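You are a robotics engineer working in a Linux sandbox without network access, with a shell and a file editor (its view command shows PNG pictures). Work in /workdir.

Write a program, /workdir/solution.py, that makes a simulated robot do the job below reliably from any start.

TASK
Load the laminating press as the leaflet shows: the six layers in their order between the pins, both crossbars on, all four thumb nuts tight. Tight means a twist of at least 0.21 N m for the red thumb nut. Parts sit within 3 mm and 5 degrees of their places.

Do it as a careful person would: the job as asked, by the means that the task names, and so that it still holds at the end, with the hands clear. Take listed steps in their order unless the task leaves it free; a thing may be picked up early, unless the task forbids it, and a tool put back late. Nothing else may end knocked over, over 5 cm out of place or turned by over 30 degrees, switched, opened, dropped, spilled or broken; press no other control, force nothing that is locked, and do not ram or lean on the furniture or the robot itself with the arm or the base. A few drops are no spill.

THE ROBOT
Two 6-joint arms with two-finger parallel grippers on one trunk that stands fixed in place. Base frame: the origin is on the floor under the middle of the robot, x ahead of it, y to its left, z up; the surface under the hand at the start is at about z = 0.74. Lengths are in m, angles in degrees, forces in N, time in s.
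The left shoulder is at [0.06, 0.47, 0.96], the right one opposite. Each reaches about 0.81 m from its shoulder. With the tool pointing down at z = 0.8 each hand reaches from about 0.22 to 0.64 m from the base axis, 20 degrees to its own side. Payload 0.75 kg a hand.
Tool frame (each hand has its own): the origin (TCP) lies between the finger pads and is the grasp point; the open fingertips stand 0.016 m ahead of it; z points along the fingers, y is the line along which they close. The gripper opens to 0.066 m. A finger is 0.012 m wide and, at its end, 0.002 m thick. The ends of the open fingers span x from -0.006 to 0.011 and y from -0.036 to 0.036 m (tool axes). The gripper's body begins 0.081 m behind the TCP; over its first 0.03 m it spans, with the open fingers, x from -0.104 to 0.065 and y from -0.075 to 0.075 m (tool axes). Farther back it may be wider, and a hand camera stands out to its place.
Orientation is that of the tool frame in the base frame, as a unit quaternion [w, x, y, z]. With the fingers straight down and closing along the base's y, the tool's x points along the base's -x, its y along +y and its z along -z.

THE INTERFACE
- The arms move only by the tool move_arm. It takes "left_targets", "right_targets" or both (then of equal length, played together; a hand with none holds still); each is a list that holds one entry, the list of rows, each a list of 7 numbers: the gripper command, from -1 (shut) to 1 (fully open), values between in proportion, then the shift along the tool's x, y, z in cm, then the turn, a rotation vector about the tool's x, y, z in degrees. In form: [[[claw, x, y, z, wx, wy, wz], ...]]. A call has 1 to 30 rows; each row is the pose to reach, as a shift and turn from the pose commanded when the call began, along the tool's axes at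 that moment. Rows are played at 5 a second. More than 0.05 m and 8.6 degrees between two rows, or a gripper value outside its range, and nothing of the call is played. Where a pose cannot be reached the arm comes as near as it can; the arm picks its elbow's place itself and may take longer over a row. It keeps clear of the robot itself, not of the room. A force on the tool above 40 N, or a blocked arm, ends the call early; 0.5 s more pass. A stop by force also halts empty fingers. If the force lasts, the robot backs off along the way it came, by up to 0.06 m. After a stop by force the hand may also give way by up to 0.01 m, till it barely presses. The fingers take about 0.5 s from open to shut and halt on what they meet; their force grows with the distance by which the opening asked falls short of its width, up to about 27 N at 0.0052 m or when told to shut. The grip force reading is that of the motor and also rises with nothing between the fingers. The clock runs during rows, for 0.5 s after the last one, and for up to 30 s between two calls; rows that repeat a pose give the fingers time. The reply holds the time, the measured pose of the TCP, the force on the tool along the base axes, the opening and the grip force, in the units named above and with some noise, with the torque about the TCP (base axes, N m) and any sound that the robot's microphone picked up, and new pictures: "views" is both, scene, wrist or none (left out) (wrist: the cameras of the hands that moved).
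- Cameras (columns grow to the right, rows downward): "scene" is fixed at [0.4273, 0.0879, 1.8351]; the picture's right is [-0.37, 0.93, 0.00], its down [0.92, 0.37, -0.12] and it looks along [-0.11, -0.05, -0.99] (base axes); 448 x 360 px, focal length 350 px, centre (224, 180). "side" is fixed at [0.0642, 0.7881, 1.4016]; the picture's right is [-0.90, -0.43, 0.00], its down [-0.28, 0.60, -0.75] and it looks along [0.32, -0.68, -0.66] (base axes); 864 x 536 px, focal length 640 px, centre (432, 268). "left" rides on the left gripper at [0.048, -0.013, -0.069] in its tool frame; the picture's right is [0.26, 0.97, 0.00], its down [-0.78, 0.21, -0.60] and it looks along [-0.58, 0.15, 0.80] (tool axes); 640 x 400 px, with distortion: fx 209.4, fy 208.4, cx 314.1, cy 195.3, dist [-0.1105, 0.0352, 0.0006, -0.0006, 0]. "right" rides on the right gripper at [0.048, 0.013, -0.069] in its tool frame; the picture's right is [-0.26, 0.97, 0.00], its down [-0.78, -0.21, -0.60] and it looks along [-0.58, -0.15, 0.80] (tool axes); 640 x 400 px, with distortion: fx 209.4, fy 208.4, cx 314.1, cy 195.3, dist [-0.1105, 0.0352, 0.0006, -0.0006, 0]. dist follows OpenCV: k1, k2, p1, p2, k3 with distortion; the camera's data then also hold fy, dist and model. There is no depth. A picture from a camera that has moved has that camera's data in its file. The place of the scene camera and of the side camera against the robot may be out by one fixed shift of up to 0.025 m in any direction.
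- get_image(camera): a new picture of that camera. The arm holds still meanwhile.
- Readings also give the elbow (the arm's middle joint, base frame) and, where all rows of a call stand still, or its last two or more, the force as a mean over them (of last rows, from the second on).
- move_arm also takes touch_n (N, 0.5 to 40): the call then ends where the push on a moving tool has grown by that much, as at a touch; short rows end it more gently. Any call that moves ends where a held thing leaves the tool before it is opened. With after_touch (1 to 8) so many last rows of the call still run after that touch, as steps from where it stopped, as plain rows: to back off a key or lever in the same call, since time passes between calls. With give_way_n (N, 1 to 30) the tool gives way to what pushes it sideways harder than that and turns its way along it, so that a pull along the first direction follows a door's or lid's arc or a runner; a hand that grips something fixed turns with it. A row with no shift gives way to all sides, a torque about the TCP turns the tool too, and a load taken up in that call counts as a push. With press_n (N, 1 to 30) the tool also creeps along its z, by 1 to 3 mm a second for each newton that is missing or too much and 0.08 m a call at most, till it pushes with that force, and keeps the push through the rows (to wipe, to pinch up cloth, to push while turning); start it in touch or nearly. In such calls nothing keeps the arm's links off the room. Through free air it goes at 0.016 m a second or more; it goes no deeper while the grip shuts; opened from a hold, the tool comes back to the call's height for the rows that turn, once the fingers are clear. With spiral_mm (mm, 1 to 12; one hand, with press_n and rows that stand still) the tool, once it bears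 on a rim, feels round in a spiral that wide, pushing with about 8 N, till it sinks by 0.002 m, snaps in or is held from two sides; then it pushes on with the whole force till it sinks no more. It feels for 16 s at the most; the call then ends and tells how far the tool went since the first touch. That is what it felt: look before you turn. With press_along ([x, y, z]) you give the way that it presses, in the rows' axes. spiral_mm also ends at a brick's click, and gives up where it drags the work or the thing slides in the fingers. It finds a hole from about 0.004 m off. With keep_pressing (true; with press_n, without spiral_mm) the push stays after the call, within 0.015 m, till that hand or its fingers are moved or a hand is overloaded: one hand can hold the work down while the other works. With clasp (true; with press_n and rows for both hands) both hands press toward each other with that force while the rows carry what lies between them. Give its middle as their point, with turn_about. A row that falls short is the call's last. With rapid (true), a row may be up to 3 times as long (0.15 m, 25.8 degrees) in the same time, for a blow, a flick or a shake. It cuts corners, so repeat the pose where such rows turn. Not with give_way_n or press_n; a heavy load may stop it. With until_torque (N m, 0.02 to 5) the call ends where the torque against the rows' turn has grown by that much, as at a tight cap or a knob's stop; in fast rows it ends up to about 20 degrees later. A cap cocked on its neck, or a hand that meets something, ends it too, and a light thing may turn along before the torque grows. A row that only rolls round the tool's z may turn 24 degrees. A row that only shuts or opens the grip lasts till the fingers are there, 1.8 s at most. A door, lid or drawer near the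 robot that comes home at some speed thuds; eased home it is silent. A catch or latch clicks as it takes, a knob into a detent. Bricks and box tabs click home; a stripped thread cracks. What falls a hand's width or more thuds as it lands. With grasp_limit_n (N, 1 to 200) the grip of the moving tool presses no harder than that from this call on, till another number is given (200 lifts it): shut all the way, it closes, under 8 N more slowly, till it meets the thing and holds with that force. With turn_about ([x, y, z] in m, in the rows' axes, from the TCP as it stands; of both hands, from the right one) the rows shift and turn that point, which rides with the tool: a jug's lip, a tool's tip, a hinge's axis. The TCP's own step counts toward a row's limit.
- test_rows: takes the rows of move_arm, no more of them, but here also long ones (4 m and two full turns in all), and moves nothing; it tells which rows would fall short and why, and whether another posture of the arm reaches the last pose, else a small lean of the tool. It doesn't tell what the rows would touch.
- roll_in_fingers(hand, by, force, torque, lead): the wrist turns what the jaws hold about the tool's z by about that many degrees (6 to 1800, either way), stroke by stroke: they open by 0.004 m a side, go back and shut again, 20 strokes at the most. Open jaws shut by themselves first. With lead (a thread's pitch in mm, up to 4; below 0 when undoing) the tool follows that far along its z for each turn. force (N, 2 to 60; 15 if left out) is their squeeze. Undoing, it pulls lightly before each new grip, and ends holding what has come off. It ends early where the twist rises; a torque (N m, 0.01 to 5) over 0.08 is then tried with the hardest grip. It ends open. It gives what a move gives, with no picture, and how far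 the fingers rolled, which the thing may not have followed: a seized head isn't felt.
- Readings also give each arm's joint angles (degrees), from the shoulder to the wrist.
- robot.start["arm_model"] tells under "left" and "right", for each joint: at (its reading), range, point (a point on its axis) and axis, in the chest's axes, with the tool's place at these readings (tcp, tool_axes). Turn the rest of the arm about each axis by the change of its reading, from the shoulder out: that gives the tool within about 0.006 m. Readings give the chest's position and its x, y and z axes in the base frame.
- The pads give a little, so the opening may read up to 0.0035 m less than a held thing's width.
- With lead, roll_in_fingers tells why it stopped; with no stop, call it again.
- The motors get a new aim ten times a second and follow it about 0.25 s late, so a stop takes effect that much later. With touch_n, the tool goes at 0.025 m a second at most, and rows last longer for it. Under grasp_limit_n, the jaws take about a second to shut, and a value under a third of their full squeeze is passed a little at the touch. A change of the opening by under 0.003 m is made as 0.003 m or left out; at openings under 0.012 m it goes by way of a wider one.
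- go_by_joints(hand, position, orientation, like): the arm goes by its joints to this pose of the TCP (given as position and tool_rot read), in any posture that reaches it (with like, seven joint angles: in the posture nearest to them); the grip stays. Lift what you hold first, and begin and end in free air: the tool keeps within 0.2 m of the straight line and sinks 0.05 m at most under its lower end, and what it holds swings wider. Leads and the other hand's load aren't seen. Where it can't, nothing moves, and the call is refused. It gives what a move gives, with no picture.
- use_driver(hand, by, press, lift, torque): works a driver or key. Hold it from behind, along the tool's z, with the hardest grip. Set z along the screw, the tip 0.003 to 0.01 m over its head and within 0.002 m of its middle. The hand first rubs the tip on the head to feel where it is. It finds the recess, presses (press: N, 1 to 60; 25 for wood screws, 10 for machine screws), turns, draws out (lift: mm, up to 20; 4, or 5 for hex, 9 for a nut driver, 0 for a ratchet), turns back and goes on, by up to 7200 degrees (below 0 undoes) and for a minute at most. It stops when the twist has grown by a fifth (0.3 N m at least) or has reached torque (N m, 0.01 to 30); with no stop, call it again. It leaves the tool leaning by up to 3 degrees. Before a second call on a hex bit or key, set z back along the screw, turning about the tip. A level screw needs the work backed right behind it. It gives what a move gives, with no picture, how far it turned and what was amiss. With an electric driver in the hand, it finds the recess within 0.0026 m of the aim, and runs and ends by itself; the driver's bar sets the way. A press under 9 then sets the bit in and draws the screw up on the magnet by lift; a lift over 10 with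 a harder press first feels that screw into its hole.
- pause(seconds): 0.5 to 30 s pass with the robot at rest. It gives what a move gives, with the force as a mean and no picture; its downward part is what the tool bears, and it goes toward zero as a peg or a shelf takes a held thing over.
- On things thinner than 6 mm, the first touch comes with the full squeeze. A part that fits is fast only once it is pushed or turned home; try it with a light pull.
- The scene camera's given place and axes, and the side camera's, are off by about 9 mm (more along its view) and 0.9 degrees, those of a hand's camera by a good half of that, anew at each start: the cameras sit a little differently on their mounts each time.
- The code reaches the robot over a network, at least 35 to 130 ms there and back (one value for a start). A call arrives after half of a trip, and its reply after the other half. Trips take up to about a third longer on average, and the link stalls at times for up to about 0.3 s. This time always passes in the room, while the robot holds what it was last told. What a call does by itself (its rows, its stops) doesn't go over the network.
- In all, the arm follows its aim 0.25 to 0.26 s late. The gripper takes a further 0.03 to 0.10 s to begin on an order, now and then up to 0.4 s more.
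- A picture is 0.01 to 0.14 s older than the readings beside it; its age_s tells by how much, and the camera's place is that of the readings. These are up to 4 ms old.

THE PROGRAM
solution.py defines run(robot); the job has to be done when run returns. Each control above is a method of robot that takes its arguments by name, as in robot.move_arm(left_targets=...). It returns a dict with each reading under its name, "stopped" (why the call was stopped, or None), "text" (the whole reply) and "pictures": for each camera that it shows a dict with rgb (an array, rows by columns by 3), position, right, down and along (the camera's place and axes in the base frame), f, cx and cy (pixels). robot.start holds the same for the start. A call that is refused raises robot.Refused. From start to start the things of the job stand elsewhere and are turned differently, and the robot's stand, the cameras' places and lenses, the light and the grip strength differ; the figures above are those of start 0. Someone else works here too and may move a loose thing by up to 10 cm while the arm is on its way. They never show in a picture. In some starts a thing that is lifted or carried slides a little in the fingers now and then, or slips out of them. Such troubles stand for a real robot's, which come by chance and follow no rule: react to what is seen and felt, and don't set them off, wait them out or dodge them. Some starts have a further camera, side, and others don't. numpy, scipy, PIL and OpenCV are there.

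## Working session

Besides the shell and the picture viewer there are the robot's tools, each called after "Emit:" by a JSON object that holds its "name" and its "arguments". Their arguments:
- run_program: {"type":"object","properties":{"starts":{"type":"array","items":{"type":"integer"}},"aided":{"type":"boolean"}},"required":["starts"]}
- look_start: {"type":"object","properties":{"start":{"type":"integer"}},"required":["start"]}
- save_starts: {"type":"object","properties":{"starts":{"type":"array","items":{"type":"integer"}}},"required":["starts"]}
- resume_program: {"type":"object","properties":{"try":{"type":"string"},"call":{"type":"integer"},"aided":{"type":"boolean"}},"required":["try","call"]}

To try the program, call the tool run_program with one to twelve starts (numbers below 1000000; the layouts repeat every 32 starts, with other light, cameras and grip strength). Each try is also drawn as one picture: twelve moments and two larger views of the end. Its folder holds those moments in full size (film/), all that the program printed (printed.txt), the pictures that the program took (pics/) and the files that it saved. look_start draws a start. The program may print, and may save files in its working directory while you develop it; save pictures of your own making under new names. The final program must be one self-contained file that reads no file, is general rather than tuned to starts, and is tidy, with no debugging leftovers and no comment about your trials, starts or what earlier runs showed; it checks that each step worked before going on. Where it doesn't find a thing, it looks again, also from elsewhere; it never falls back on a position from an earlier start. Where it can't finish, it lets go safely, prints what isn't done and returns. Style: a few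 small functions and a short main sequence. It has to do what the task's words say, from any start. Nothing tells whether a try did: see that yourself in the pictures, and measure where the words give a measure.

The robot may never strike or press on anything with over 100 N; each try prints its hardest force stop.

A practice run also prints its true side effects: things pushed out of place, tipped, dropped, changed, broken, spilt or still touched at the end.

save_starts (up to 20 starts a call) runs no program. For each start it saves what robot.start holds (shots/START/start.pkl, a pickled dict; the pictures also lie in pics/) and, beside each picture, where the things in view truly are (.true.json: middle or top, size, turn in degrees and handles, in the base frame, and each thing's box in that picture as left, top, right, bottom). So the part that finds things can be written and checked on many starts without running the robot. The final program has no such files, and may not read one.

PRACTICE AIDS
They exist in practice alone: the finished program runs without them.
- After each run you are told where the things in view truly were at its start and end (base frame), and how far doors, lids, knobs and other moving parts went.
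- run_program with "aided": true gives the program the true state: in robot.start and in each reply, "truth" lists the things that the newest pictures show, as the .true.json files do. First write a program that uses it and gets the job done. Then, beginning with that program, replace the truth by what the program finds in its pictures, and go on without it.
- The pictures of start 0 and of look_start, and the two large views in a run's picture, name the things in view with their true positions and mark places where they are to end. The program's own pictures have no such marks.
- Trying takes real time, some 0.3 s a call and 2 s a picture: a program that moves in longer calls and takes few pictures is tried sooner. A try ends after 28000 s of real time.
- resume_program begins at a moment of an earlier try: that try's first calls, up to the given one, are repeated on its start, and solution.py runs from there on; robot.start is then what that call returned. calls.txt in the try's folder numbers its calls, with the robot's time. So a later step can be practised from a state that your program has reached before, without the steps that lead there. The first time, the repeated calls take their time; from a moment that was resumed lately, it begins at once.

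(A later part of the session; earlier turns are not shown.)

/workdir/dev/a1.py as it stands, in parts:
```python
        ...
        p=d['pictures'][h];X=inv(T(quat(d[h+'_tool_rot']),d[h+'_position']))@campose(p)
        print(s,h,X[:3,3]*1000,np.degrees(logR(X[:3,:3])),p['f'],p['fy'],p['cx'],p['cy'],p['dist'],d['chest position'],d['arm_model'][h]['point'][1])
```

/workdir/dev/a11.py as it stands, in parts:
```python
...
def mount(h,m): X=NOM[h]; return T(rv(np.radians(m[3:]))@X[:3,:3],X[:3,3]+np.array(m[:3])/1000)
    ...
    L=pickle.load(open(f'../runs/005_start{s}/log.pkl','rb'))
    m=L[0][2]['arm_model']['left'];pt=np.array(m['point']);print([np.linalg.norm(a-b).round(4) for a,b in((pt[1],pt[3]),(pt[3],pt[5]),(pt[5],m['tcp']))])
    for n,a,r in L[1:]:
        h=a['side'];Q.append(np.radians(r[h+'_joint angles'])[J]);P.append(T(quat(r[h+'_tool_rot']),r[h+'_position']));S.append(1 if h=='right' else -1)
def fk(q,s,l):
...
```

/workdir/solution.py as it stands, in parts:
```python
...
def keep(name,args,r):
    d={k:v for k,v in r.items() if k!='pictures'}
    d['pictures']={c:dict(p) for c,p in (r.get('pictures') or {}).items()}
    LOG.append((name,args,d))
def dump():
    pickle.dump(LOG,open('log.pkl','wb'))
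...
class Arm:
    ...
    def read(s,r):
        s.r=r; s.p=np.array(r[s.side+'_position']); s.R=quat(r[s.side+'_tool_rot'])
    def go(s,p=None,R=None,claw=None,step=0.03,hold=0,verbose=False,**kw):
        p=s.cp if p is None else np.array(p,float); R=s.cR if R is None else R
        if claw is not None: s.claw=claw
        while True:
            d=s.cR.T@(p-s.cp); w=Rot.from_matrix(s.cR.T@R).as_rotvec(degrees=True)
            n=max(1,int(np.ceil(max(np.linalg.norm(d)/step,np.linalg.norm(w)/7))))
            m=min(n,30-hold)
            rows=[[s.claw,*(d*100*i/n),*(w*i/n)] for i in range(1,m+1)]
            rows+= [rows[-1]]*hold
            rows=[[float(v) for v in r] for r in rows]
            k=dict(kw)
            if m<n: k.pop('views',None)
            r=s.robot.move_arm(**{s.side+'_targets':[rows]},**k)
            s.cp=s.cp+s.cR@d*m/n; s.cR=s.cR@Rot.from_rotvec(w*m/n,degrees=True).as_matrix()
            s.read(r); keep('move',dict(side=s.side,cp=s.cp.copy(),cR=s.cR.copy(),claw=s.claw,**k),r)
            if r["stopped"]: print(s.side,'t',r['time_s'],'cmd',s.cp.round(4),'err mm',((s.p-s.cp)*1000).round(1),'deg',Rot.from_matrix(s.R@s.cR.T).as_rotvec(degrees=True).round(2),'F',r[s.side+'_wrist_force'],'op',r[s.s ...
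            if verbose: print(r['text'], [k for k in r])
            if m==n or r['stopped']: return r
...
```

View /workdir/pics/b.png

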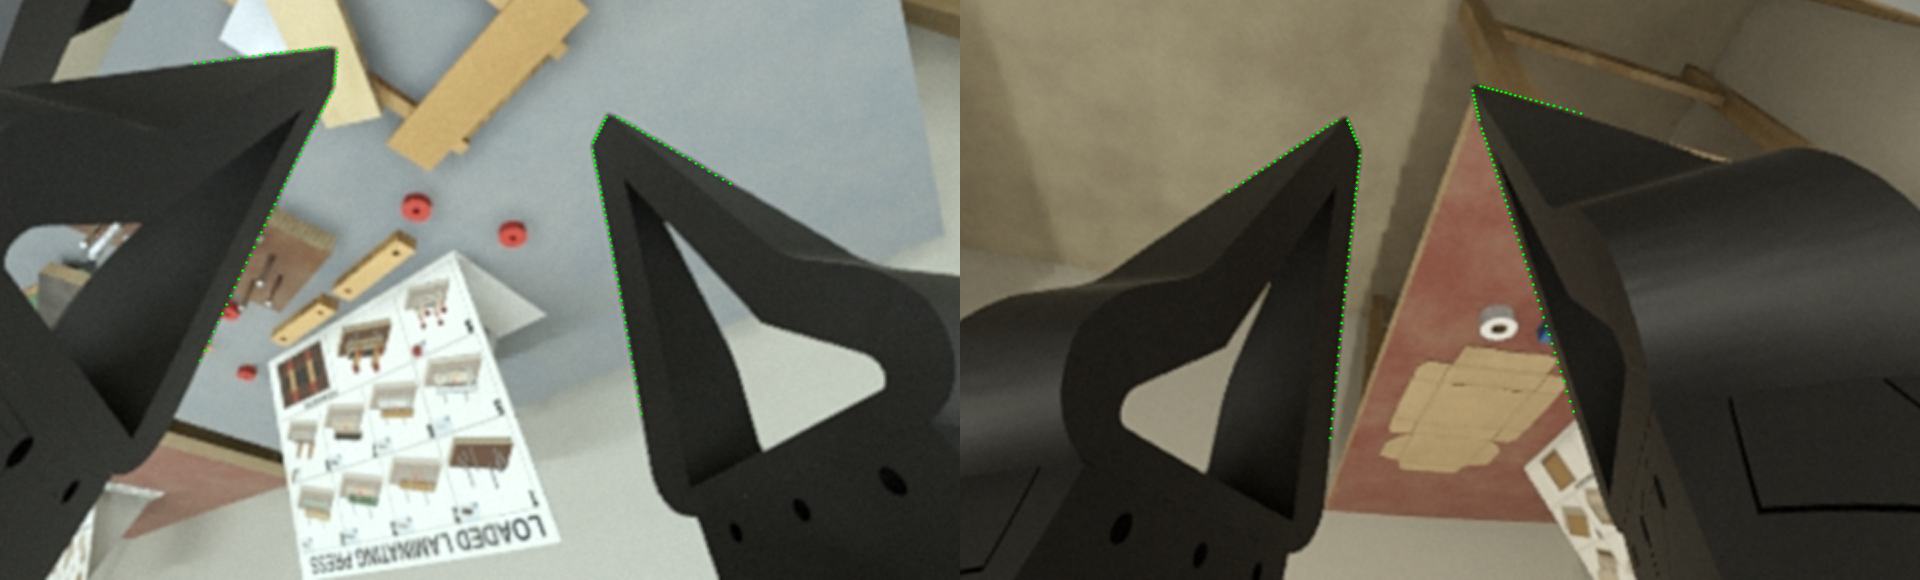

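```bash
mkdir -p /workdir/src; cd /workdir
cat > src/p1_geometry.py <<'E'
"""Loads the laminating press: six layers, two crossbars, four thumb nuts.

The scene camera tells roughly where things are. Each hand's camera is calibrated on its own
fingers and on the press bed, and then measures parts by fitting their edges. Lengths are in
metres and angles in degrees. A pose is a 4 x 4 matrix; a thing's origin is the middle of its top
face, with x along its length.
"""
import itertools

import cv2
import numpy as np
from numpy.linalg import inv, norm
from scipy.optimize import least_squares
from scipy.spatial import ConvexHull
from scipy.spatial.transform import Rotation


class Trouble(Exception):
    """A step did not work."""


# ---------------------------------------------------------------- poses and solids

def shift(x=0.0, y=0.0, z=0.0):
    pose = np.eye(4)
    pose[:3, 3] = x, y, z
    return pose


def turn(x=0.0, y=0.0, z=0.0):
    pose = np.eye(4)
    pose[:3, :3] = cv2.Rodrigues(np.radians([x, y, z]))[0]
    return pose


def turn_of(pose):
    return Rotation.from_matrix(pose[:3, :3]).as_rotvec(degrees=True)


def yaw_of(pose):
    return np.degrees(np.arctan2(pose[1, 0], pose[0, 0]))


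def tilt_of(pose):
    return np.degrees(np.arccos(min(1.0, abs(pose[2, 2]))))


def level(pose, z):
    return shift(pose[0, 3], pose[1, 3], z) @ turn(z=yaw_of(pose))


def nudge(pose, step):
    """The pose after a shift and a turn (six numbers) along its own axes."""
    return pose @ shift(*step[:3]) @ turn(*step[3:])


def gap(pose, other):
    """The nudge that leads from one pose to the other."""
    between = inv(pose) @ other
    return np.r_[between[:3, 3], turn_of(between)]


def apply(pose, points):
    return np.asarray(points, float) @ pose[:3, :3].T + pose[:3, 3]


def wrap(angle, period=360):
    return (angle + period / 2) % period - period / 2


class Solid:
    """A convex piece: its planes, and points spaced along its edges."""

    def __init__(self, corners, spacing=0.002):
        self.corners = corners = np.asarray(corners, float)
        hull = ConvexHull(corners)
        normals = hull.equations[:, :3]
        self.planes = np.unique(hull.equations.round(7), axis=0)
        rows = []
        for face, neighbours in enumerate(hull.neighbors):
            for k, other in enumerate(neighbours):
                if other > face and normals[face] @ normals[other] < 0.999:
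                    a, b = corners[np.delete(hull.simplices[face], k)]
                    n = max(1, int(norm(b - a) / spacing))
                    rows += [(a + (b - a) * (i + 0.5) / n, (b - a) / n, normals[face], normals[other])
                             for i in range(n)]
        self.edges = np.array(rows).transpose(1, 0, 2)

    def outline(self, eye):
        """Points and directions of the silhouette and of the sharp edges that face the eye."""
        points, steps, first, second = self.edges
        a, b = ((eye - points) * first).sum(1), ((eye - points) * second).sum(1)
        seen = (a * b < 0) | ((np.minimum(a, b) > 0) & ((first * second).sum(1) < 0.3))
        return np.stack([points[seen], steps[seen]])

    def hides(self, eye, points, grown=-1e-4):
        a = self.planes[:, :3] @ eye + self.planes[:, 3] - grown
        b = points @ self.planes[:, :3].T + self.planes[:, 3] - grown
        crossing = a / (a - b + 1e-15)
        entry, leaving = np.where(a > 0, crossing, 0).max(-1), np.where(b > 0, crossing, 1).min(-1)
        return ~((a > 0) & (b > 0)).any(-1) & (entry < leaving)

    def distance(self, points):
        return (points @ self.planes[:, :3].T + self.planes[:, 3]).max(-1)


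def slab(length, width, thickness):
    return Solid(list(itertools.product((-length / 2, length / 2), (-width / 2, width / 2), (-thickness, 0))))


def post(x, y, *rings):
    """A round upright piece, given as rings of (height, radius)."""
    angles = np.radians(np.arange(0, 360, 12))
    return Solid([(x + r * np.cos(a), y + r * np.sin(a), z) for z, r in rings for a in angles])


# ---------------------------------------------------------------- the things of the job

TABLE = 0.74
BED_TOP = TABLE + 0.0305
STUD_TOP, PIN_TOP, POST_RADIUS = 0.089, 0.040, 0.004
STUDS = [(x, y) for x in (-0.055, 0.055) for y in (-0.05, 0.05)]
PINS = [(side * x, y) for side in (-1, 1) for x, y in ((0.083, -0.0296), (0.1046, 0), (0.083, 0.0296))]

# Brightness, redness and blueness against the table's (as logarithms), and how much they vary.
COLOURS = {
    "table": ((-0.04, 0.0, 0.0), (0.13, 0.03, 0.035)),
    "floor": ((-0.15, 0.06, -0.19), (0.17, 0.035, 0.07)),
    "robot": ((-1.05, 0.02, 0.0), (0.25, 0.05, 0.06)),
    "black": ((-0.48, 0.05, -0.035), (0.15, 0.03, 0.035)),
    "white": ((0.38, 0.0, 0.0), (0.09, 0.035, 0.05)),
    "green": ((-0.10, -0.19, -0.21), (0.20, 0.06, 0.06)),
    "plywood": ((0.25, 0.11, -0.23), (0.11, 0.035, 0.05)),
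    "tan": ((0.05, 0.22, -0.41), (0.17, 0.04, 0.07)),
    "brown": ((-0.50, 0.28, -0.22), (0.20, 0.07, 0.07)),
    "red": ((-0.60, 0.85, -0.10), (0.30, 0.20, 0.12)),
}


def bed_solids():
    solids, r = [slab(0.2694, 0.1494, 0.0265)], POST_RADIUS
    for x, y in STUDS:
        solids += [post(x, y, (0.001, 0.009), (0.00105, 0.009)), post(x, y, (0, r), (0.055, r)),
                   post(x, y, (0.055, r), (STUD_TOP - 0.001, r), (STUD_TOP, r - 0.001))]
    return solids + [post(x, y, (0, r), (PIN_TOP - 0.002, r), (PIN_TOP, r - 0.002)) for x, y in PINS]


class Thing:
    def __init__(self, name, colour, size, solids=None, holes=()):
        self.name, self.colour, self.size = name, colour, np.array(size)
        self.solids = (solids or [slab(*size)]) + [post(x, 0, (0, r), (5e-5, r)) for x, r in holes]
        self.round = size[0] == size[1]
        self.pose = None


def layer(name, colour, thickness):
    return Thing(name, colour, (0.2, 0.05, thickness))


def crossbar():
    return Thing("crossbar", "tan", (0.136, 0.028, 0.018), holes=[(-0.05, 0.0045), (0.05, 0.0045)])


def thumb_nut():
    return Thing("thumb nut", "red", (0.032, 0.032, 0.018), [post(0, 0, (-0.018, 0.016), (0, 0.016))], [(0, 0.004)])


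def press_bed():
    return Thing("press bed", "brown", (0.27, 0.15, BED_TOP - TABLE), bed_solids())


E
cat > src/p2_vision.py <<'E'
# ---------------------------------------------------------------- seeing

def sample(image, pixels):
    flat = np.asarray(pixels, np.float32).reshape(len(pixels), -1, 2)
    values = cv2.remap(image, flat, None, cv2.INTER_CUBIC, borderMode=cv2.BORDER_REPLICATE)
    return values.reshape(*pixels.shape[:-1], 3)


def floor_grid(centre, half, z, cell):
    xs, ys = (np.arange(c - h, c + h, cell) for c, h in zip(centre, half))
    return np.stack(np.meshgrid(xs, ys, [z], indexing="ij"), -1)[:, :, 0]


def footprint(thing, yaw, cell, margin=0.0):
    """The thing's outline, turned and grown, as a mask on a floor grid."""
    n = int((norm(thing.size[:2] / 2 + margin) + 0.012) / cell)
    x, y = np.mgrid[-n:n + 1, -n:n + 1] * cell
    c, s = np.cos(np.radians(yaw)), np.sin(np.radians(yaw))
    if thing.round:
        return np.hypot(x, y) - thing.size[0] / 2 - margin
    return np.maximum(abs(c * x + s * y) - thing.size[0] / 2, abs(c * y - s * x) - thing.size[1] / 2) - margin


def correlate(image, mask, border=cv2.BORDER_CONSTANT):
    return cv2.filter2D(np.float32(image), -1, np.float32(mask), borderType=border)


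class View:
    """A picture, the pose of its camera, and the solids (pose, solid) that block its sight."""

    def __init__(self, picture, pose, table_colour=0.0, blinds=()):
        self.picture, self.pose, self.table_colour, self.blinds = picture, pose, table_colour, list(blinds)
        self.rgb = cv2.GaussianBlur(np.float32(picture["rgb"]), (0, 0), 0.5)
        self.contrast = self.rgb @ np.float32([[0.33, 0.34, 0.33], [1, -1, 0], [0.4, 0.4, -0.8]]).T

    def project(self, points):
        lens, local = self.picture, apply(inv(self.pose), points)
        x, y = np.moveaxis(local[..., :2] / np.maximum(local[..., 2:], 1e-3), -1, 0)
        k1, k2, p1, p2, k3 = lens.get("dist", np.zeros(5))
        r2 = x * x + y * y
        radial = 1 + r2 * (k1 + r2 * (k2 + r2 * k3))
        u = x * radial + 2 * p1 * x * y + p2 * (r2 + 2 * x * x)
        v = y * radial + 2 * p2 * x * y + p1 * (r2 + 2 * y * y)
        return np.stack([lens["f"] * u + lens["cx"], lens.get("fy", lens["f"]) * v + lens["cy"]], -1)

    def sees(self, points, others=()):
        """Which of the points lie in the picture, with neither a blind nor another thing before them."""
        pixels = self.project(points)
        seen = (pixels > 2).all(-1) & (pixels < np.array(self.rgb.shape[1::-1]) - 3).all(-1)
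        for pose, solid in self.blinds + [(other.pose, other.solids[0]) for other in others]:
            back = inv(pose)
            seen[seen] = ~solid.hides(apply(back, self.pose[:3, 3]), apply(back, points[seen]), 0.001)
        return seen

    def colours(self, points):
        red, green, blue = np.moveaxis(np.log(np.maximum(sample(self.rgb, self.project(points)), 4)), -1, 0)
        return np.stack([green, red - green, blue - green], -1) - self.table_colour

    def materials(self, points):
        """For each material, how likely it is that the picture shows it at these points."""
        colours = self.colours(points)
        odds = {name: (1 + (((colours - mean) / spread) ** 2).sum(-1) / 6) ** -5
                for name, (mean, spread) in COLOURS.items()}
        total = sum(odds.values()) + 0.002
        return {name: odd / total for name, odd in odds.items()}

    def balance(self, centre):
        """Takes the commonest greyish colour round a place as that of the table."""
        points = floor_grid(centre, (0.2, 0.35), TABLE, 0.005)
        colours = (self.colours(points) + self.table_colour)[self.sees(points)]
        colours = colours[(abs(colours[:, 1:]) < 0.2).all(1)]
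        mode = np.median(colours, 0)
        for _ in range(10):
            mode = np.average(colours, 0, np.exp(-(((colours - mode) / (0.25, 0.05, 0.05)) ** 2).sum(1)))
        self.table_colour = mode

    def search(self, thing, centre, half, z, cell=0.002, covers=(), taken=()):
        """The level pose in an area at which the thing's outline best fits its colour, and a score."""
        points = floor_grid(centre, np.add(half, thing.size[0] / 2 + 0.01), z, cell)
        seen, materials = self.sees(points), self.materials(points)
        own = materials[thing.colour] * seen
        for other in taken:
            own *= ~(abs(apply(inv(other.pose), points)[..., :2]) < other.size[:2] / 2 + 0.003).all(-1)
        foreign = (1 - own - 0.9 * sum(materials[name] for name in covers)) * seen
        allowed = (abs(points[..., :2] - centre[:2]) <= half).all(-1)
        best = (-np.inf, None)
        for yaw in [0] if thing.round else range(0, 180, 3):
            outline = footprint(thing, yaw, cell)
            inside, rim = outline < 0, (outline > 0.001) & (outline < 0.009)
            score = correlate(own - foreign, inside / inside.sum()) - correlate(own, rim / rim.sum())
            at = np.unravel_index(np.where(allowed, score, -9).argmax(), score.shape)
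            if score[at] > best[0]:
                best = score[at], shift(*points[at]) @ turn(z=yaw)
        return best[::-1]

    def edges_near(self, points, steps, reach):
        """For each point of an outline the picture's edge within reach: its pixel, normal and weight."""
        pixels = self.project(points)
        along = self.project(points + steps / 2) - self.project(points - steps / 2)
        length = norm(along, axis=1) + 1e-9
        along /= length[:, None]
        normal = along[:, ::-1] * (1, -1)
        offsets = np.arange(-reach - 1, reach + 1.1, 0.5)
        line = pixels[:, None] + offsets[:, None] * normal[:, None]
        profile = sum(sample(self.contrast, line + side * along[:, None]) for side in (-1, 0, 1)) / 3
        slope, offsets = norm(profile[:, 2:] - profile[:, :-2], axis=2), offsets[2:-2]
        before, here, after = slope[:, :-2], slope[:, 1:-1], slope[:, 2:]
        merit = np.sqrt(here) * (here >= before) * (here > after) * np.exp(-(offsets / reach) ** 2)
        peak = np.arange(len(points)), merit.argmax(1)
        fine = 0.25 * (before - after)[peak] / ((before - 2 * here + after)[peak] - 1e-9)
        found = pixels + (offsets[peak[1]] + np.clip(fine, -0.25, 0.25))[:, None] * normal
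        return found, normal, np.clip((here[peak] - 3) / 8, 0, 1) * (merit[peak] > 0), np.minimum(length / 3, 1)

    def outline(self, thing, pose, others):
        eye = apply(inv(pose), self.pose[:3, 3])
        points, steps = np.concatenate([solid.outline(eye) for solid in thing.solids], 1)
        seen = self.sees(apply(pose, points), others)
        for solid in thing.solids:
            seen[seen] = ~solid.hides(eye, points[seen])
        return points[seen], steps[seen]

    def fit_outline(self, outline, pose, expected, spread, reaches):
        """Draws outline(pose) onto the picture's edges. Gives the pose and the share that lies on edges."""
        prior, small = np.diag(1 / np.square(spread)), np.repeat([1e-6, 1e-3], 3)
        for reach in reaches:
            points, steps = outline(pose)
            if len(points) < 10:
                return pose, 0.0
            found, normal, strength, length = self.edges_near(apply(pose, points), steps @ pose[:3, :3].T, reach)
            across = lambda at: (self.project(apply(at, points)) * normal).sum(1)
            rates = (np.array([across(nudge(pose, step)) for step in np.diag(small)]) - across(pose)).T / small
            for _ in range(4):
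                miss = (found * normal).sum(1) - across(pose)
                weighted = rates.T * (strength * length / (1 + (miss / (0.4 * reach)) ** 2) ** 2 * (2 / reach) ** 2)
                self.certainty = weighted @ rates + prior
                pose = nudge(pose, np.linalg.solve(self.certainty, weighted @ miss + prior @ gap(pose, expected)))
        return pose, np.average((strength > 0.2) & (abs(miss) < 0.9), weights=length)

    def fit(self, thing, expected, spread, others=(), starts=(), reaches=(8, 5, 3, 2, 2)):
        """The thing's pose by its edges, tried from the expected pose and from further starts."""
        fits = [self.fit_outline(lambda at: self.outline(thing, at, others), start, expected, spread, reaches)
                for start in [expected, *starts]]
        return max(fits, key=lambda fit: fit[1])


E
cat > src/p3_arm.py <<'E'
# ---------------------------------------------------------------- the arms

FULL_OPENING, FINGER_END = 0.066, 0.016
DOWN = turn(y=180)
LOWEST = np.array([-170, -100, 26, -100, 12, -170])
HIGHEST = np.array([170, 69, 152, 100, 122, 170])


def finger_edges(opening):
    """Points and directions of the fingers' silhouette in the hand's camera, in the tool frame."""
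    lines = [((8.1, 0.1, 16), (-2.0, 0.1, 16), 8), ((8.1, 1.4, 16), (13.1, 17.3, -14), 20),
             ((-2.0, 0.1, 16), (-23.4, 6.1, -44), 40)]
    points = np.vstack([np.linspace(a, b, n + 2)[1:-1] for a, b, n in lines]) / 1000 + (0, opening / 2, 0)
    steps = np.vstack([[np.subtract(b, a) / n] * n for a, b, n in lines]) / 1000
    return np.vstack([points, points * (1, -1, 1)]), np.vstack([steps, steps * (1, -1, 1)])


def finger_blind(side):
    """What a finger hides from the hand's camera."""
    corners = [(8, 0, 16), (-2, 0, 16), (9, 2, 16), (-29, 7.5, -60), (20, 7.5, -60), (15, 3, -14),
               (30, 60, -40), (-29, 60, -40), (30, 60, -60), (-29, 60, -60)]
    return Solid(np.multiply(corners, (0.001, 0.001 * side, 0.001)), spacing=1)


class Arm:
    """One arm. Poses are true ones: the readings, corrected by what the calibration found."""

    def __init__(self, robot, side):
        self.robot, self.side, self.sign = robot, side, 1 if side == "right" else -1
        model = robot.start["arm_model"][side]
        shoulder, elbow, wrist = np.array(model["point"])[[1, 3, 5]]
        self.shoulder = shoulder + np.round(robot.start["chest position"], 3)
        self.upper, self.forearm, self.hand = norm(elbow - shoulder), norm(wrist - elbow), norm(model["tcp"] - wrist)
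        ahead, _, up = apply(turn(z=-self.sign * model["at"][0]), elbow - shoulder)
        self.kink = np.degrees(np.arctan2(ahead, up)) - model["at"][1]
        self.bias, self.base = np.zeros(6), np.eye(4)
        self.lag = np.array([[-0.2, -0.5, -0.8, -0.2, -0.2, -0.3], [0.2, 1.8, 0.6, 0.2, 0.5, 0.3]])
        self.blinds = {side: finger_blind(side) for side in (-1, 1)}
        self.claw, self.table_colour = 1.0, 0.0
        self.read(robot.start)
        self.aim = self.joints.copy()
        self.mount = inv(self.pose) @ camera_pose(robot.start["pictures"][side])

    def forward(self, joints):
        a, b, c, d, e, f = joints * np.array([self.sign, 1, 1, self.sign, 1, self.sign])
        return (shift(*self.shoulder) @ turn(z=a) @ turn(y=b + self.kink) @ shift(z=self.upper) @ turn(y=c - self.kink)
                @ shift(z=self.forearm) @ turn(z=d) @ turn(y=e) @ turn(z=f) @ shift(z=self.hand))

    def pose_at(self, joints):
        return self.base @ self.forward(joints + self.bias)

    def joints_for(self, pose):
        x, y, z = pose[:3, 3] - self.base[:3, 3] - self.hand * pose[:3, 2] - self.shoulder
        bend = np.arccos(np.clip((x * x + y * y + z * z - self.upper ** 2 - self.forearm ** 2)
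                                 / (2 * self.upper * self.forearm), -1, 1))
        rise = np.arctan2(np.hypot(x, y), z) - np.arctan2(np.sin(bend), self.upper / self.forearm + np.cos(bend))
        swing, rise, bend = np.degrees([np.arctan2(y, x), rise, bend])
        w = (turn(z=swing) @ turn(y=rise + bend)).T @ pose
        roll, pitch, twist = np.degrees([np.arctan2(w[1, 2], w[0, 2]), np.arccos(w[2, 2]), np.arctan2(w[2, 1], -w[2, 0])])
        return np.array([self.sign * swing, rise - self.kink, bend + self.kink,
                         self.sign * roll, pitch, self.sign * twist]) - self.bias

    def reaches(self, pose):
        joints = self.joints_for(pose)
        return bool(((joints > LOWEST) & (joints < HIGHEST)).all())

    def read(self, reply):
        """Takes in a reply. The coarse joint readings are refined by the finer one of the position."""
        self.reply, self.opening = reply, reply[self.side + "_opening"]
        joints = np.delete(np.array(reply[self.side + "_joint angles"], float), 2)
        here = self.forward(joints)[:3, 3]
        rates = np.array([self.forward(joints + step)[:3, 3] - here for step in np.eye(6) * 0.01]).T / 0.01
        miss = reply[self.side + "_position"] - here
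        self.joints = joints + rates.T @ np.linalg.solve(rates @ rates.T + np.eye(3) * 2e-5, miss)
        self.pose = self.pose_at(self.joints)

    def play(self, aims, **options):
        """Sends joint aims as rows. Tells whether they all ran."""
        for first in range(0, len(aims), 30):
            part, origin = aims[first:first + 30], self.forward(self.aim)
            rows = [[self.claw, *(gap(origin, self.forward(aim)) * np.repeat([100, 1], 3)).tolist()] for aim in part]
            reply = self.robot.move_arm(**{self.side + "_targets": [rows]}, **options)
            self.read(reply)
            self.aim = part[-1]
            if reply["stopped"] or "out of reach" in reply["text"]:
                self.aim = self.joints.copy()
                return False
        return True

    def follow(self, path, **options):
        """Goes through joint angles, leading each joint by the amount that it lags in its direction."""
        aims, reached, way = [self.aim], self.joints.copy(), np.zeros(6)
        for joints in path:
            moving = abs(joints - reached) > 0.04
            way[moving], reached[moving] = np.sign(joints - reached)[moving], joints[moving]
            aim = reached - np.where(way == 0, self.lag.mean(0), np.where(way > 0, *self.lag))
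            step = gap(self.forward(aims[-1]), self.forward(aim))
            aims += list(np.linspace(aims[-1], aim, 2 + int(max(norm(step[:3]) / 0.045, norm(step[3:]) / 8)))[1:])
        aims = [np.clip(aim, LOWEST - (4, 3, 10, 30, 8, 4), HIGHEST + (4, 0.6, 6, 30, 3, 4)) for aim in aims[1:]]
        done = self.play(aims + aims[-1:], **options)
        return done, np.array([way > 0, way < 0])

    def path_to(self, pose, speed):
        """Joint angles along an arc round the shoulder, eased at both ends."""
        def polar(of):
            x, y, z = of[:3, 3] - self.shoulder
            swing = np.degrees(np.arctan2(y, x))
            return np.r_[swing, np.hypot(x, y), z, apply(turn(z=-swing), of[:3, 2])]

        first, last = np.r_[polar(self.pose), self.joints[5]], np.r_[polar(pose), self.joints_for(pose)[5]]
        travel = norm(pose[:3, 3] - self.pose[:3, 3]) / (0.2 * speed)
        rows = int(np.ceil(1.5 * max(travel, (abs(last - first)[[0, 6]].sum() + 60 * norm((last - first)[3:6])) / 10)))
        path = []
        for share in (1 - np.cos(np.linspace(0, np.pi, rows + 1)[1:])) / 2:
            swing, radius, height, *axis, twist = first + (last - first) * share
            frame = shift(radius, 0, height)
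            frame[:3, 2] = axis / norm(axis)
            path.append(np.r_[self.joints_for(shift(*self.shoulder) @ turn(z=swing) @ frame)[:5], twist])
        return path

    def move(self, pose, speed=0.2, learn=0.0):
        """Moves through free air."""
        done, ways = self.follow(self.path_to(pose, speed))
        if not done:
            raise Trouble(f"the {self.side} arm was stopped on its way")
        self.lag += learn * ways * np.clip(self.joints - self.aim - self.lag, -0.6, 0.6)

    def settle(self, pose, within=0.0004):
        """Corrects until the tool is at the pose; the last bit sideways is made by the wrist alone."""
        for _ in range(8):
            miss = gap(self.pose, pose)
            offset = pose[:3, 3] - self.pose[:3, 3]
            if norm(offset[:2]) > 0.002 or abs(offset[2]) > 0.0008 + within or norm(miss[3:5]) > 0.8:
                self.move(pose, 0.03, learn=0.7)
            elif norm(offset[:2]) > within or abs(miss[5]) > 500 * within:
                self.trim(pose)
            else:
                return

    def trim(self, pose):
        def place(at):
            return np.r_[at[:2, 3], turn_of(at @ inv(pose))[2]]

        wrist = np.eye(6)[3:]
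        rates = np.array([place(self.pose_at(self.joints + step)) - place(self.pose) for step in wrist]).T
        _, ways = self.follow([self.joints + np.linalg.solve(rates, place(pose) - place(self.pose)) @ wrist])
        self.lag += 0.7 * ways * np.clip(self.joints - self.aim - self.lag, -0.6, 0.6)

    def grip(self, opening, force=200):
        self.claw = float(np.clip(2 * opening / FULL_OPENING - 1, -1, 1))
        self.follow([self.joints] * 4, grasp_limit_n=force)

    def look(self):
        reply = self.robot.get_image(camera=self.side)
        blinds = [(self.pose @ shift(y=side * self.opening / 2), solid) for side, solid in self.blinds.items()]
        return View(reply["pictures"][self.side], self.pose @ self.mount, self.table_colour, blinds)


def camera_pose(picture):
    pose = shift(*picture["position"])
    pose[:3, :3] = Rotation.from_matrix(np.c_[picture["right"], picture["down"], picture["along"]]).as_matrix()
    return pose


def upright(arm, x, y, z, twist=0.0):
    """The tool pointing down at a place, with the arm's last joint at about that angle."""
    swing = np.degrees(np.arctan2(y - arm.shoulder[1], x - arm.shoulder[0]))
    return shift(x, y, z) @ turn(z=swing - arm.sign * twist) @ DOWN


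def park(arm):
    """Takes the arm up and out to its side, where it hides nothing."""
    aside = upright(arm, arm.shoulder[0] + 0.03, arm.shoulder[1] - arm.sign * 0.3, TABLE + 0.28)
    if norm(arm.pose[:3, 3] - aside[:3, 3]) > 0.06:
        arm.move(aside)


# ---------------------------------------------------------------- calibration

def find_mount(arm, view):
    """Where the camera sits on the hand, by the fingers in its picture, and how well they fit."""
    edges, spread = finger_edges(arm.opening), np.repeat([0.01, 0.5], 3)
    fits = [view.fit_outline(lambda _: edges, arm.pose @ shift(*start), arm.pose, spread, (12, 8, 5, 3, 2))
            for start in itertools.product((-0.006, 0, 0.006), repeat=3)]
    tool, share = max(fits, key=lambda fit: fit[1])
    return inv(tool) @ view.pose, share


def solve_errors(arm, bed, sightings):
    """Finds the joint offsets, base shift and camera mount that explain the sightings of the bed."""
    def misses(errors):
        arm.bias, arm.base, arm.mount = errors[:6], shift(*errors[6:9]), nudge(np.eye(4), errors[9:]) @ arm.finger_mount
        return np.concatenate([weight @ gap(seen, inv(arm.pose_at(joints) @ arm.mount) @ bed.pose)
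                               for joints, seen, weight in sightings] + [errors / spread])

    spread = np.array([1.5, 0.4, 0.4, 3, 3, 3, 0.03, 0.03, 0.004, 0.0002, 0.0002, 0.0003, 0.2, 0.2, 0.2])
    misses(least_squares(misses, np.zeros(15), x_scale=spread, loss="soft_l1").x)
    arm.pose = arm.pose_at(arm.joints)


def calibrate(arm, bed):
    """Looks at the bed with the wrist turned in several ways and learns the arm's errors from it."""
    toward = bed.pose[:2, 3] - arm.shoulder[:2]
    sightings, mounts = [], []
    for back, height, twist in ((0.06, 0.25, 0), (0.08, 0.19, -50), (0, 0.23, -130), (0.14, 0.18, 0),
                                (0, 0.23, 130), (0.02, 0.18, 60)):
        x, y = arm.shoulder[:2] + arm.base[:2, 3] + toward / norm(toward) * (min(norm(toward), 0.55) - back)
        arm.move(upright(arm, x, y, TABLE + height, twist))
        view = arm.look()
        if len(mounts) < 3:
            mounts.append(find_mount(arm, view))
            arm.finger_mount = max(mounts, key=lambda mount: mount[1])[0]
        guess = bed.pose
        if not sightings:
            view.balance((x, y))
            arm.table_colour = view.table_colour
            guess, _ = view.search(bed, bed.pose[:2, 3], (0.09, 0.09), BED_TOP, 0.003)
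            guess = guess @ turn(z=180 * (guess[:3, 0] @ bed.pose[:3, 0] < 0))
        starts = [nudge(guess, step) for step in np.random.default_rng(0).normal(size=(4, 6)) * np.repeat([0.003, 1.5], 3)]
        seen, share = view.fit(bed, guess, np.repeat([0.02, 4], 3), starts=starts, reaches=(12, 8, 6, 4, 3, 3, 2, 2))
        note('calib', arm.side, round(share, 2), gap(bed.pose, seen), mounts[-1][1])  #DBG
        if share > 0.55:
            doubt = inv(view.certainty) + np.diag(np.repeat([0.0003, 0.12], 3) ** 2)
            sightings.append((arm.joints, inv(view.pose) @ seen, np.linalg.cholesky(inv(doubt)).T))
            solve_errors(arm, bed, sightings)
    note('bias', arm.bias, arm.base[:3, 3], gap(arm.finger_mount, arm.mount))  #DBG
    if len(sightings) < 3:
        raise Trouble(f"the {arm.side} hand's camera does not make out the press bed")


E
cat > src/dbg.py <<'E'
import pickle, time, traceback
np.set_printoptions(precision=4, suppress=True, linewidth=200)
LOG, TRACE, VIEWS = [], [], []


def note(*a):
    def f(v):
        if isinstance(v, np.ndarray) and v.shape == (4, 4):
            return f"<{v[0,3]:.4f} {v[1,3]:.4f} {v[2,3]:.4f} y{yaw_of(v):.1f} t{tilt_of(v):.1f}>"
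        if isinstance(v, (float, np.floating)): return f"{v:.4g}"
        if isinstance(v, np.ndarray) and v.ndim == 1: return '[' + ' '.join(f"{x:.4f}".rstrip('0') if abs(x) < .1 else f"{x:.2f}" for x in v) + ']'
        return str(v)
    TRACE.append(f"{len(LOG)} v{len(VIEWS) - 1}: " + ' '.join(f(v) for v in a))


class Spy:
    def __init__(self, robot):
        self.robot, self.start, self.Refused = robot, robot.start, robot.Refused

    def __getattr__(self, name):
        def call(**kw):
            r = getattr(self.robot, name)(**kw)
            LOG.append((name, kw, {k: v for k, v in r.items() if k != 'pictures'}))
            odd = [l for l in r['text'].split('\n') if not l.startswith(('left_', 'right_', 'time', 'chest')) and 'allow a turn' not in l]
            if odd and name != 'get_image': note('  TEXT', name, ' | '.join(odd)[:400])
            return r
        return call


_init, _fit = View.__init__, View.fit


def _vinit(self, *a, **k):
    _init(self, *a, **k)
    self.rec = dict(call=len(LOG), picture=self.picture, pose=self.pose, table_colour=self.table_colour,
                    blinds=[p for p, s in self.blinds], fits=[])
    VIEWS.append(self.rec)


def _vfit(self, thing, expected, spread, others=(), *a, **k):
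    pose, share = _fit(self, thing, expected, spread, others, *a, **k)
    self.rec['fits'].append(dict(name=thing.name, expected=expected, spread=spread, pose=pose, share=share, cam=self.pose,
                                 others=[(o.name, o.pose) for o in others],
                                 uv=np.float32(self.project(apply(pose, self.outline(thing, pose, others)[0])))))
    return pose, share


View.__init__, View.fit = _vinit, _vfit


def truth(name, near=None):
    for n, kw, r in LOG[::-1]:
        c = [t for t in r.get('truth') or [] if name in t['name']]
        if c:
            if near is not None: c = [min(c, key=lambda t: norm(np.subtract(t['centre'], near[:3, 3])))]
            return [(t['centre'], t['yaw'], t['tilt']) for t in c]


_run = run


def run(robot):
    t0 = time.process_time()
    try:
        _run(Spy(robot))
    except Exception:
        TRACE.append(traceback.format_exc()); print(traceback.format_exc()[-600:])
    finally:
        note('cpu', time.process_time() - t0)
        open('trace.txt', 'w').write('\n'.join(TRACE) + '\n')
        for v in VIEWS:
            v['picture'] = dict(v['picture']); v['picture']['rgb'] = cv2.imencode('.jpg', np.asarray(v['picture']['rgb']), [cv2.IMWRITE_JPEG_QUALITY, 96, cv2.IMWRITE_JPEG_SAMPLING_FACTOR, cv2.IMWRITE_JPEG_SAMPLING_FACTOR_444])[1]
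        pickle.dump(dict(log=LOG, views=VIEWS), open('log.pkl', 'wb'))
E
cat > dev/build.py <<'E'
import sys,glob,os
os.chdir('/workdir')
final='--final' in sys.argv
parts=sorted(glob.glob('src/p*.py'))+[a for a in sys.argv[1:] if a.endswith('.py')]+([] if final else ['src/dbg.py'])
s=''.join(open(p).read() for p in parts)
if final: s=''.join(l for l in s.splitlines(True) if '#DBG' not in l).rstrip()+'\n'
open('solution.py','w').write(s)
if not final: open('dev/sol.py','w').write(s)
print(len(s.splitlines()),'lines')
E
cat > dev/e1.py <<'E'
def survey_bed(robot):
    p = robot.get_image(camera='scene')['pictures']['scene']
    v = View(p, camera_pose(p)); v.balance((0.45, 0))
    bed = press_bed()
    g, sc = v.search(bed, np.array([0.42, 0]), (0.2, 0.3), BED_TOP, 0.003)
    pose, share = v.fit(bed, g, (.02, .02, .02, .5, .5, 5), reaches=(4, 3, 2, 2))
    note('bed', g, sc, pose, share)
    bed.pose = level(pose, BED_TOP)
    return bed

def run(robot):
    L, R = Arm(robot, 'left'), Arm(robot, 'right')
    park(L); park(R)
    bed = survey_bed(robot)
    calibrate(R, bed); park(R)
    calibrate(L, bed)
    rng = np.random.default_rng(0)
    for i in range(10):
        g = bed.pose @ shift(*rng.normal(size=2) * .01, .125 + rng.uniform(0, .02)) @ turn(z=rng.normal() * 5) @ DOWN
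        L.move(g); n = len(LOG); e0 = gap(g, L.pose)
        L.settle(g); n = len(LOG) - n
        v = L.look(); seen, share = v.fit(bed, bed.pose, (.005, .005, .002, .4, .4, 1), reaches=(4, 3, 2, 2))
        note('settle', n, e0 * np.repeat([1000, 1], 3), gap(g, L.pose) * np.repeat([1000, 1], 3), 'seen', gap(bed.pose, seen) * np.repeat([1000, 1], 3), share)
    note(L.lag)
    side = robot.start['pictures']['side']; p = np.array([0.42, 0.38, 0.95])
    ray = p + (0, 0, .05) - side['position']; ray /= norm(ray)
    z = np.array([0, 0, -1.]); z -= ray * (ray @ z); z /= norm(z)
    G = shift(*p); G[:3, :3] = np.c_[-ray, np.cross(z, -ray), z]
    L.grip(0.05)
    for a in (-90, 0, 90, 180):
        g = G @ turn(z=a); note(L.joints_for(g))
        L.move(g); L.settle(g, .001)
        q = robot.get_image(camera='side')['pictures']['side']; v = View(q, camera_pose(q)); v.rec['tool'] = L.pose; v.rec['bed'] = bed.pose
E
python3 dev/build.py dev/e1.py
```

```text
652 lines
```

Emit:
{"name": "run_program", "arguments": {"starts": [0], "aided": true}}

```text
start 0: the program ran to its end; ended at 214 s after 121 calls; force stops 0; side effects: none; picture: runs/006_start0/film.png
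truly, at the start (base frame, m): press bed middle [0.347, 0.044, 0.8], turned 9.0 degrees; cork pad middle [0.428, 0.392, 0.756], turned -82.0 degrees; green backing strip middle [0.273, -0.25, 0.755], turned -104.0 degrees; plywood core middle [0.292, 0.344, 0.763], turned 150.0 degrees; white laminate strip middle [0.27, 0.37, 0.755], turned -82.0 degrees; cork pad middle [0.433, -0.29, 0.756], turned -104.0 degrees; black caul middle [0.285, -0.252, 0.765], turned 102.0 degrees; beech crossbar middle [0.528, 0.132, 0.749], turned -86.0 degrees; beech crossbar middle [0.538, -0.037, 0.749], turned -88.0 degrees; red thumb nut middle [0.595, 0.295, 0.749], turned 92.0 degrees; red thumb nut middle [0.494, 0.248, 0.749], turned 86.0 degrees; red thumb nut middle [0.451, -0.089, 0.749], turned -55.0 degrees; red thumb nut middle [0.561, -0.246, 0.749], turned -83.0 degrees; batten rest middle [0.349, 0.381, 0.747], turned -82.0 degrees; batten rest middle [0.355, -0.271, 0.747], turned -104.0 degrees; leaflet middle [0.671, 0.011, 0.873], turned -90.0 degrees
truly, at the end (base frame, m): press bed middle [0.347, 0.044, 0.8], turned 9.0 degrees; cork pad middle [0.428, 0.392, 0.756], turned -82.0 degrees; green backing strip middle [0.273, -0.25, 0.755], turned -104.0 degrees; plywood core middle [0.292, 0.344, 0.763], turned 150.0 degrees; white laminate strip middle [0.27, 0.37, 0.755], turned -82.0 degrees; cork pad middle [0.433, -0.29, 0.756], turned -104.0 degrees; black caul middle [0.285, -0.252, 0.765], turned 102.0 degrees; beech crossbar middle [0.528, 0.132, 0.749], turned -86.0 degrees; beech crossbar middle [0.538, -0.037, 0.749], turned -88.0 degrees; red thumb nut middle [0.595, 0.295, 0.749], turned 92.0 degrees; red thumb nut middle [0.494, 0.248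, 0.749], turned 86.0 degrees; red thumb nut middle [0.451, -0.089, 0.749], turned -55.0 degrees; red thumb nut middle [0.561, -0.246, 0.749], turned -83.0 degrees; batten rest middle [0.349, 0.381, 0.747], turned -82.0 degrees
```

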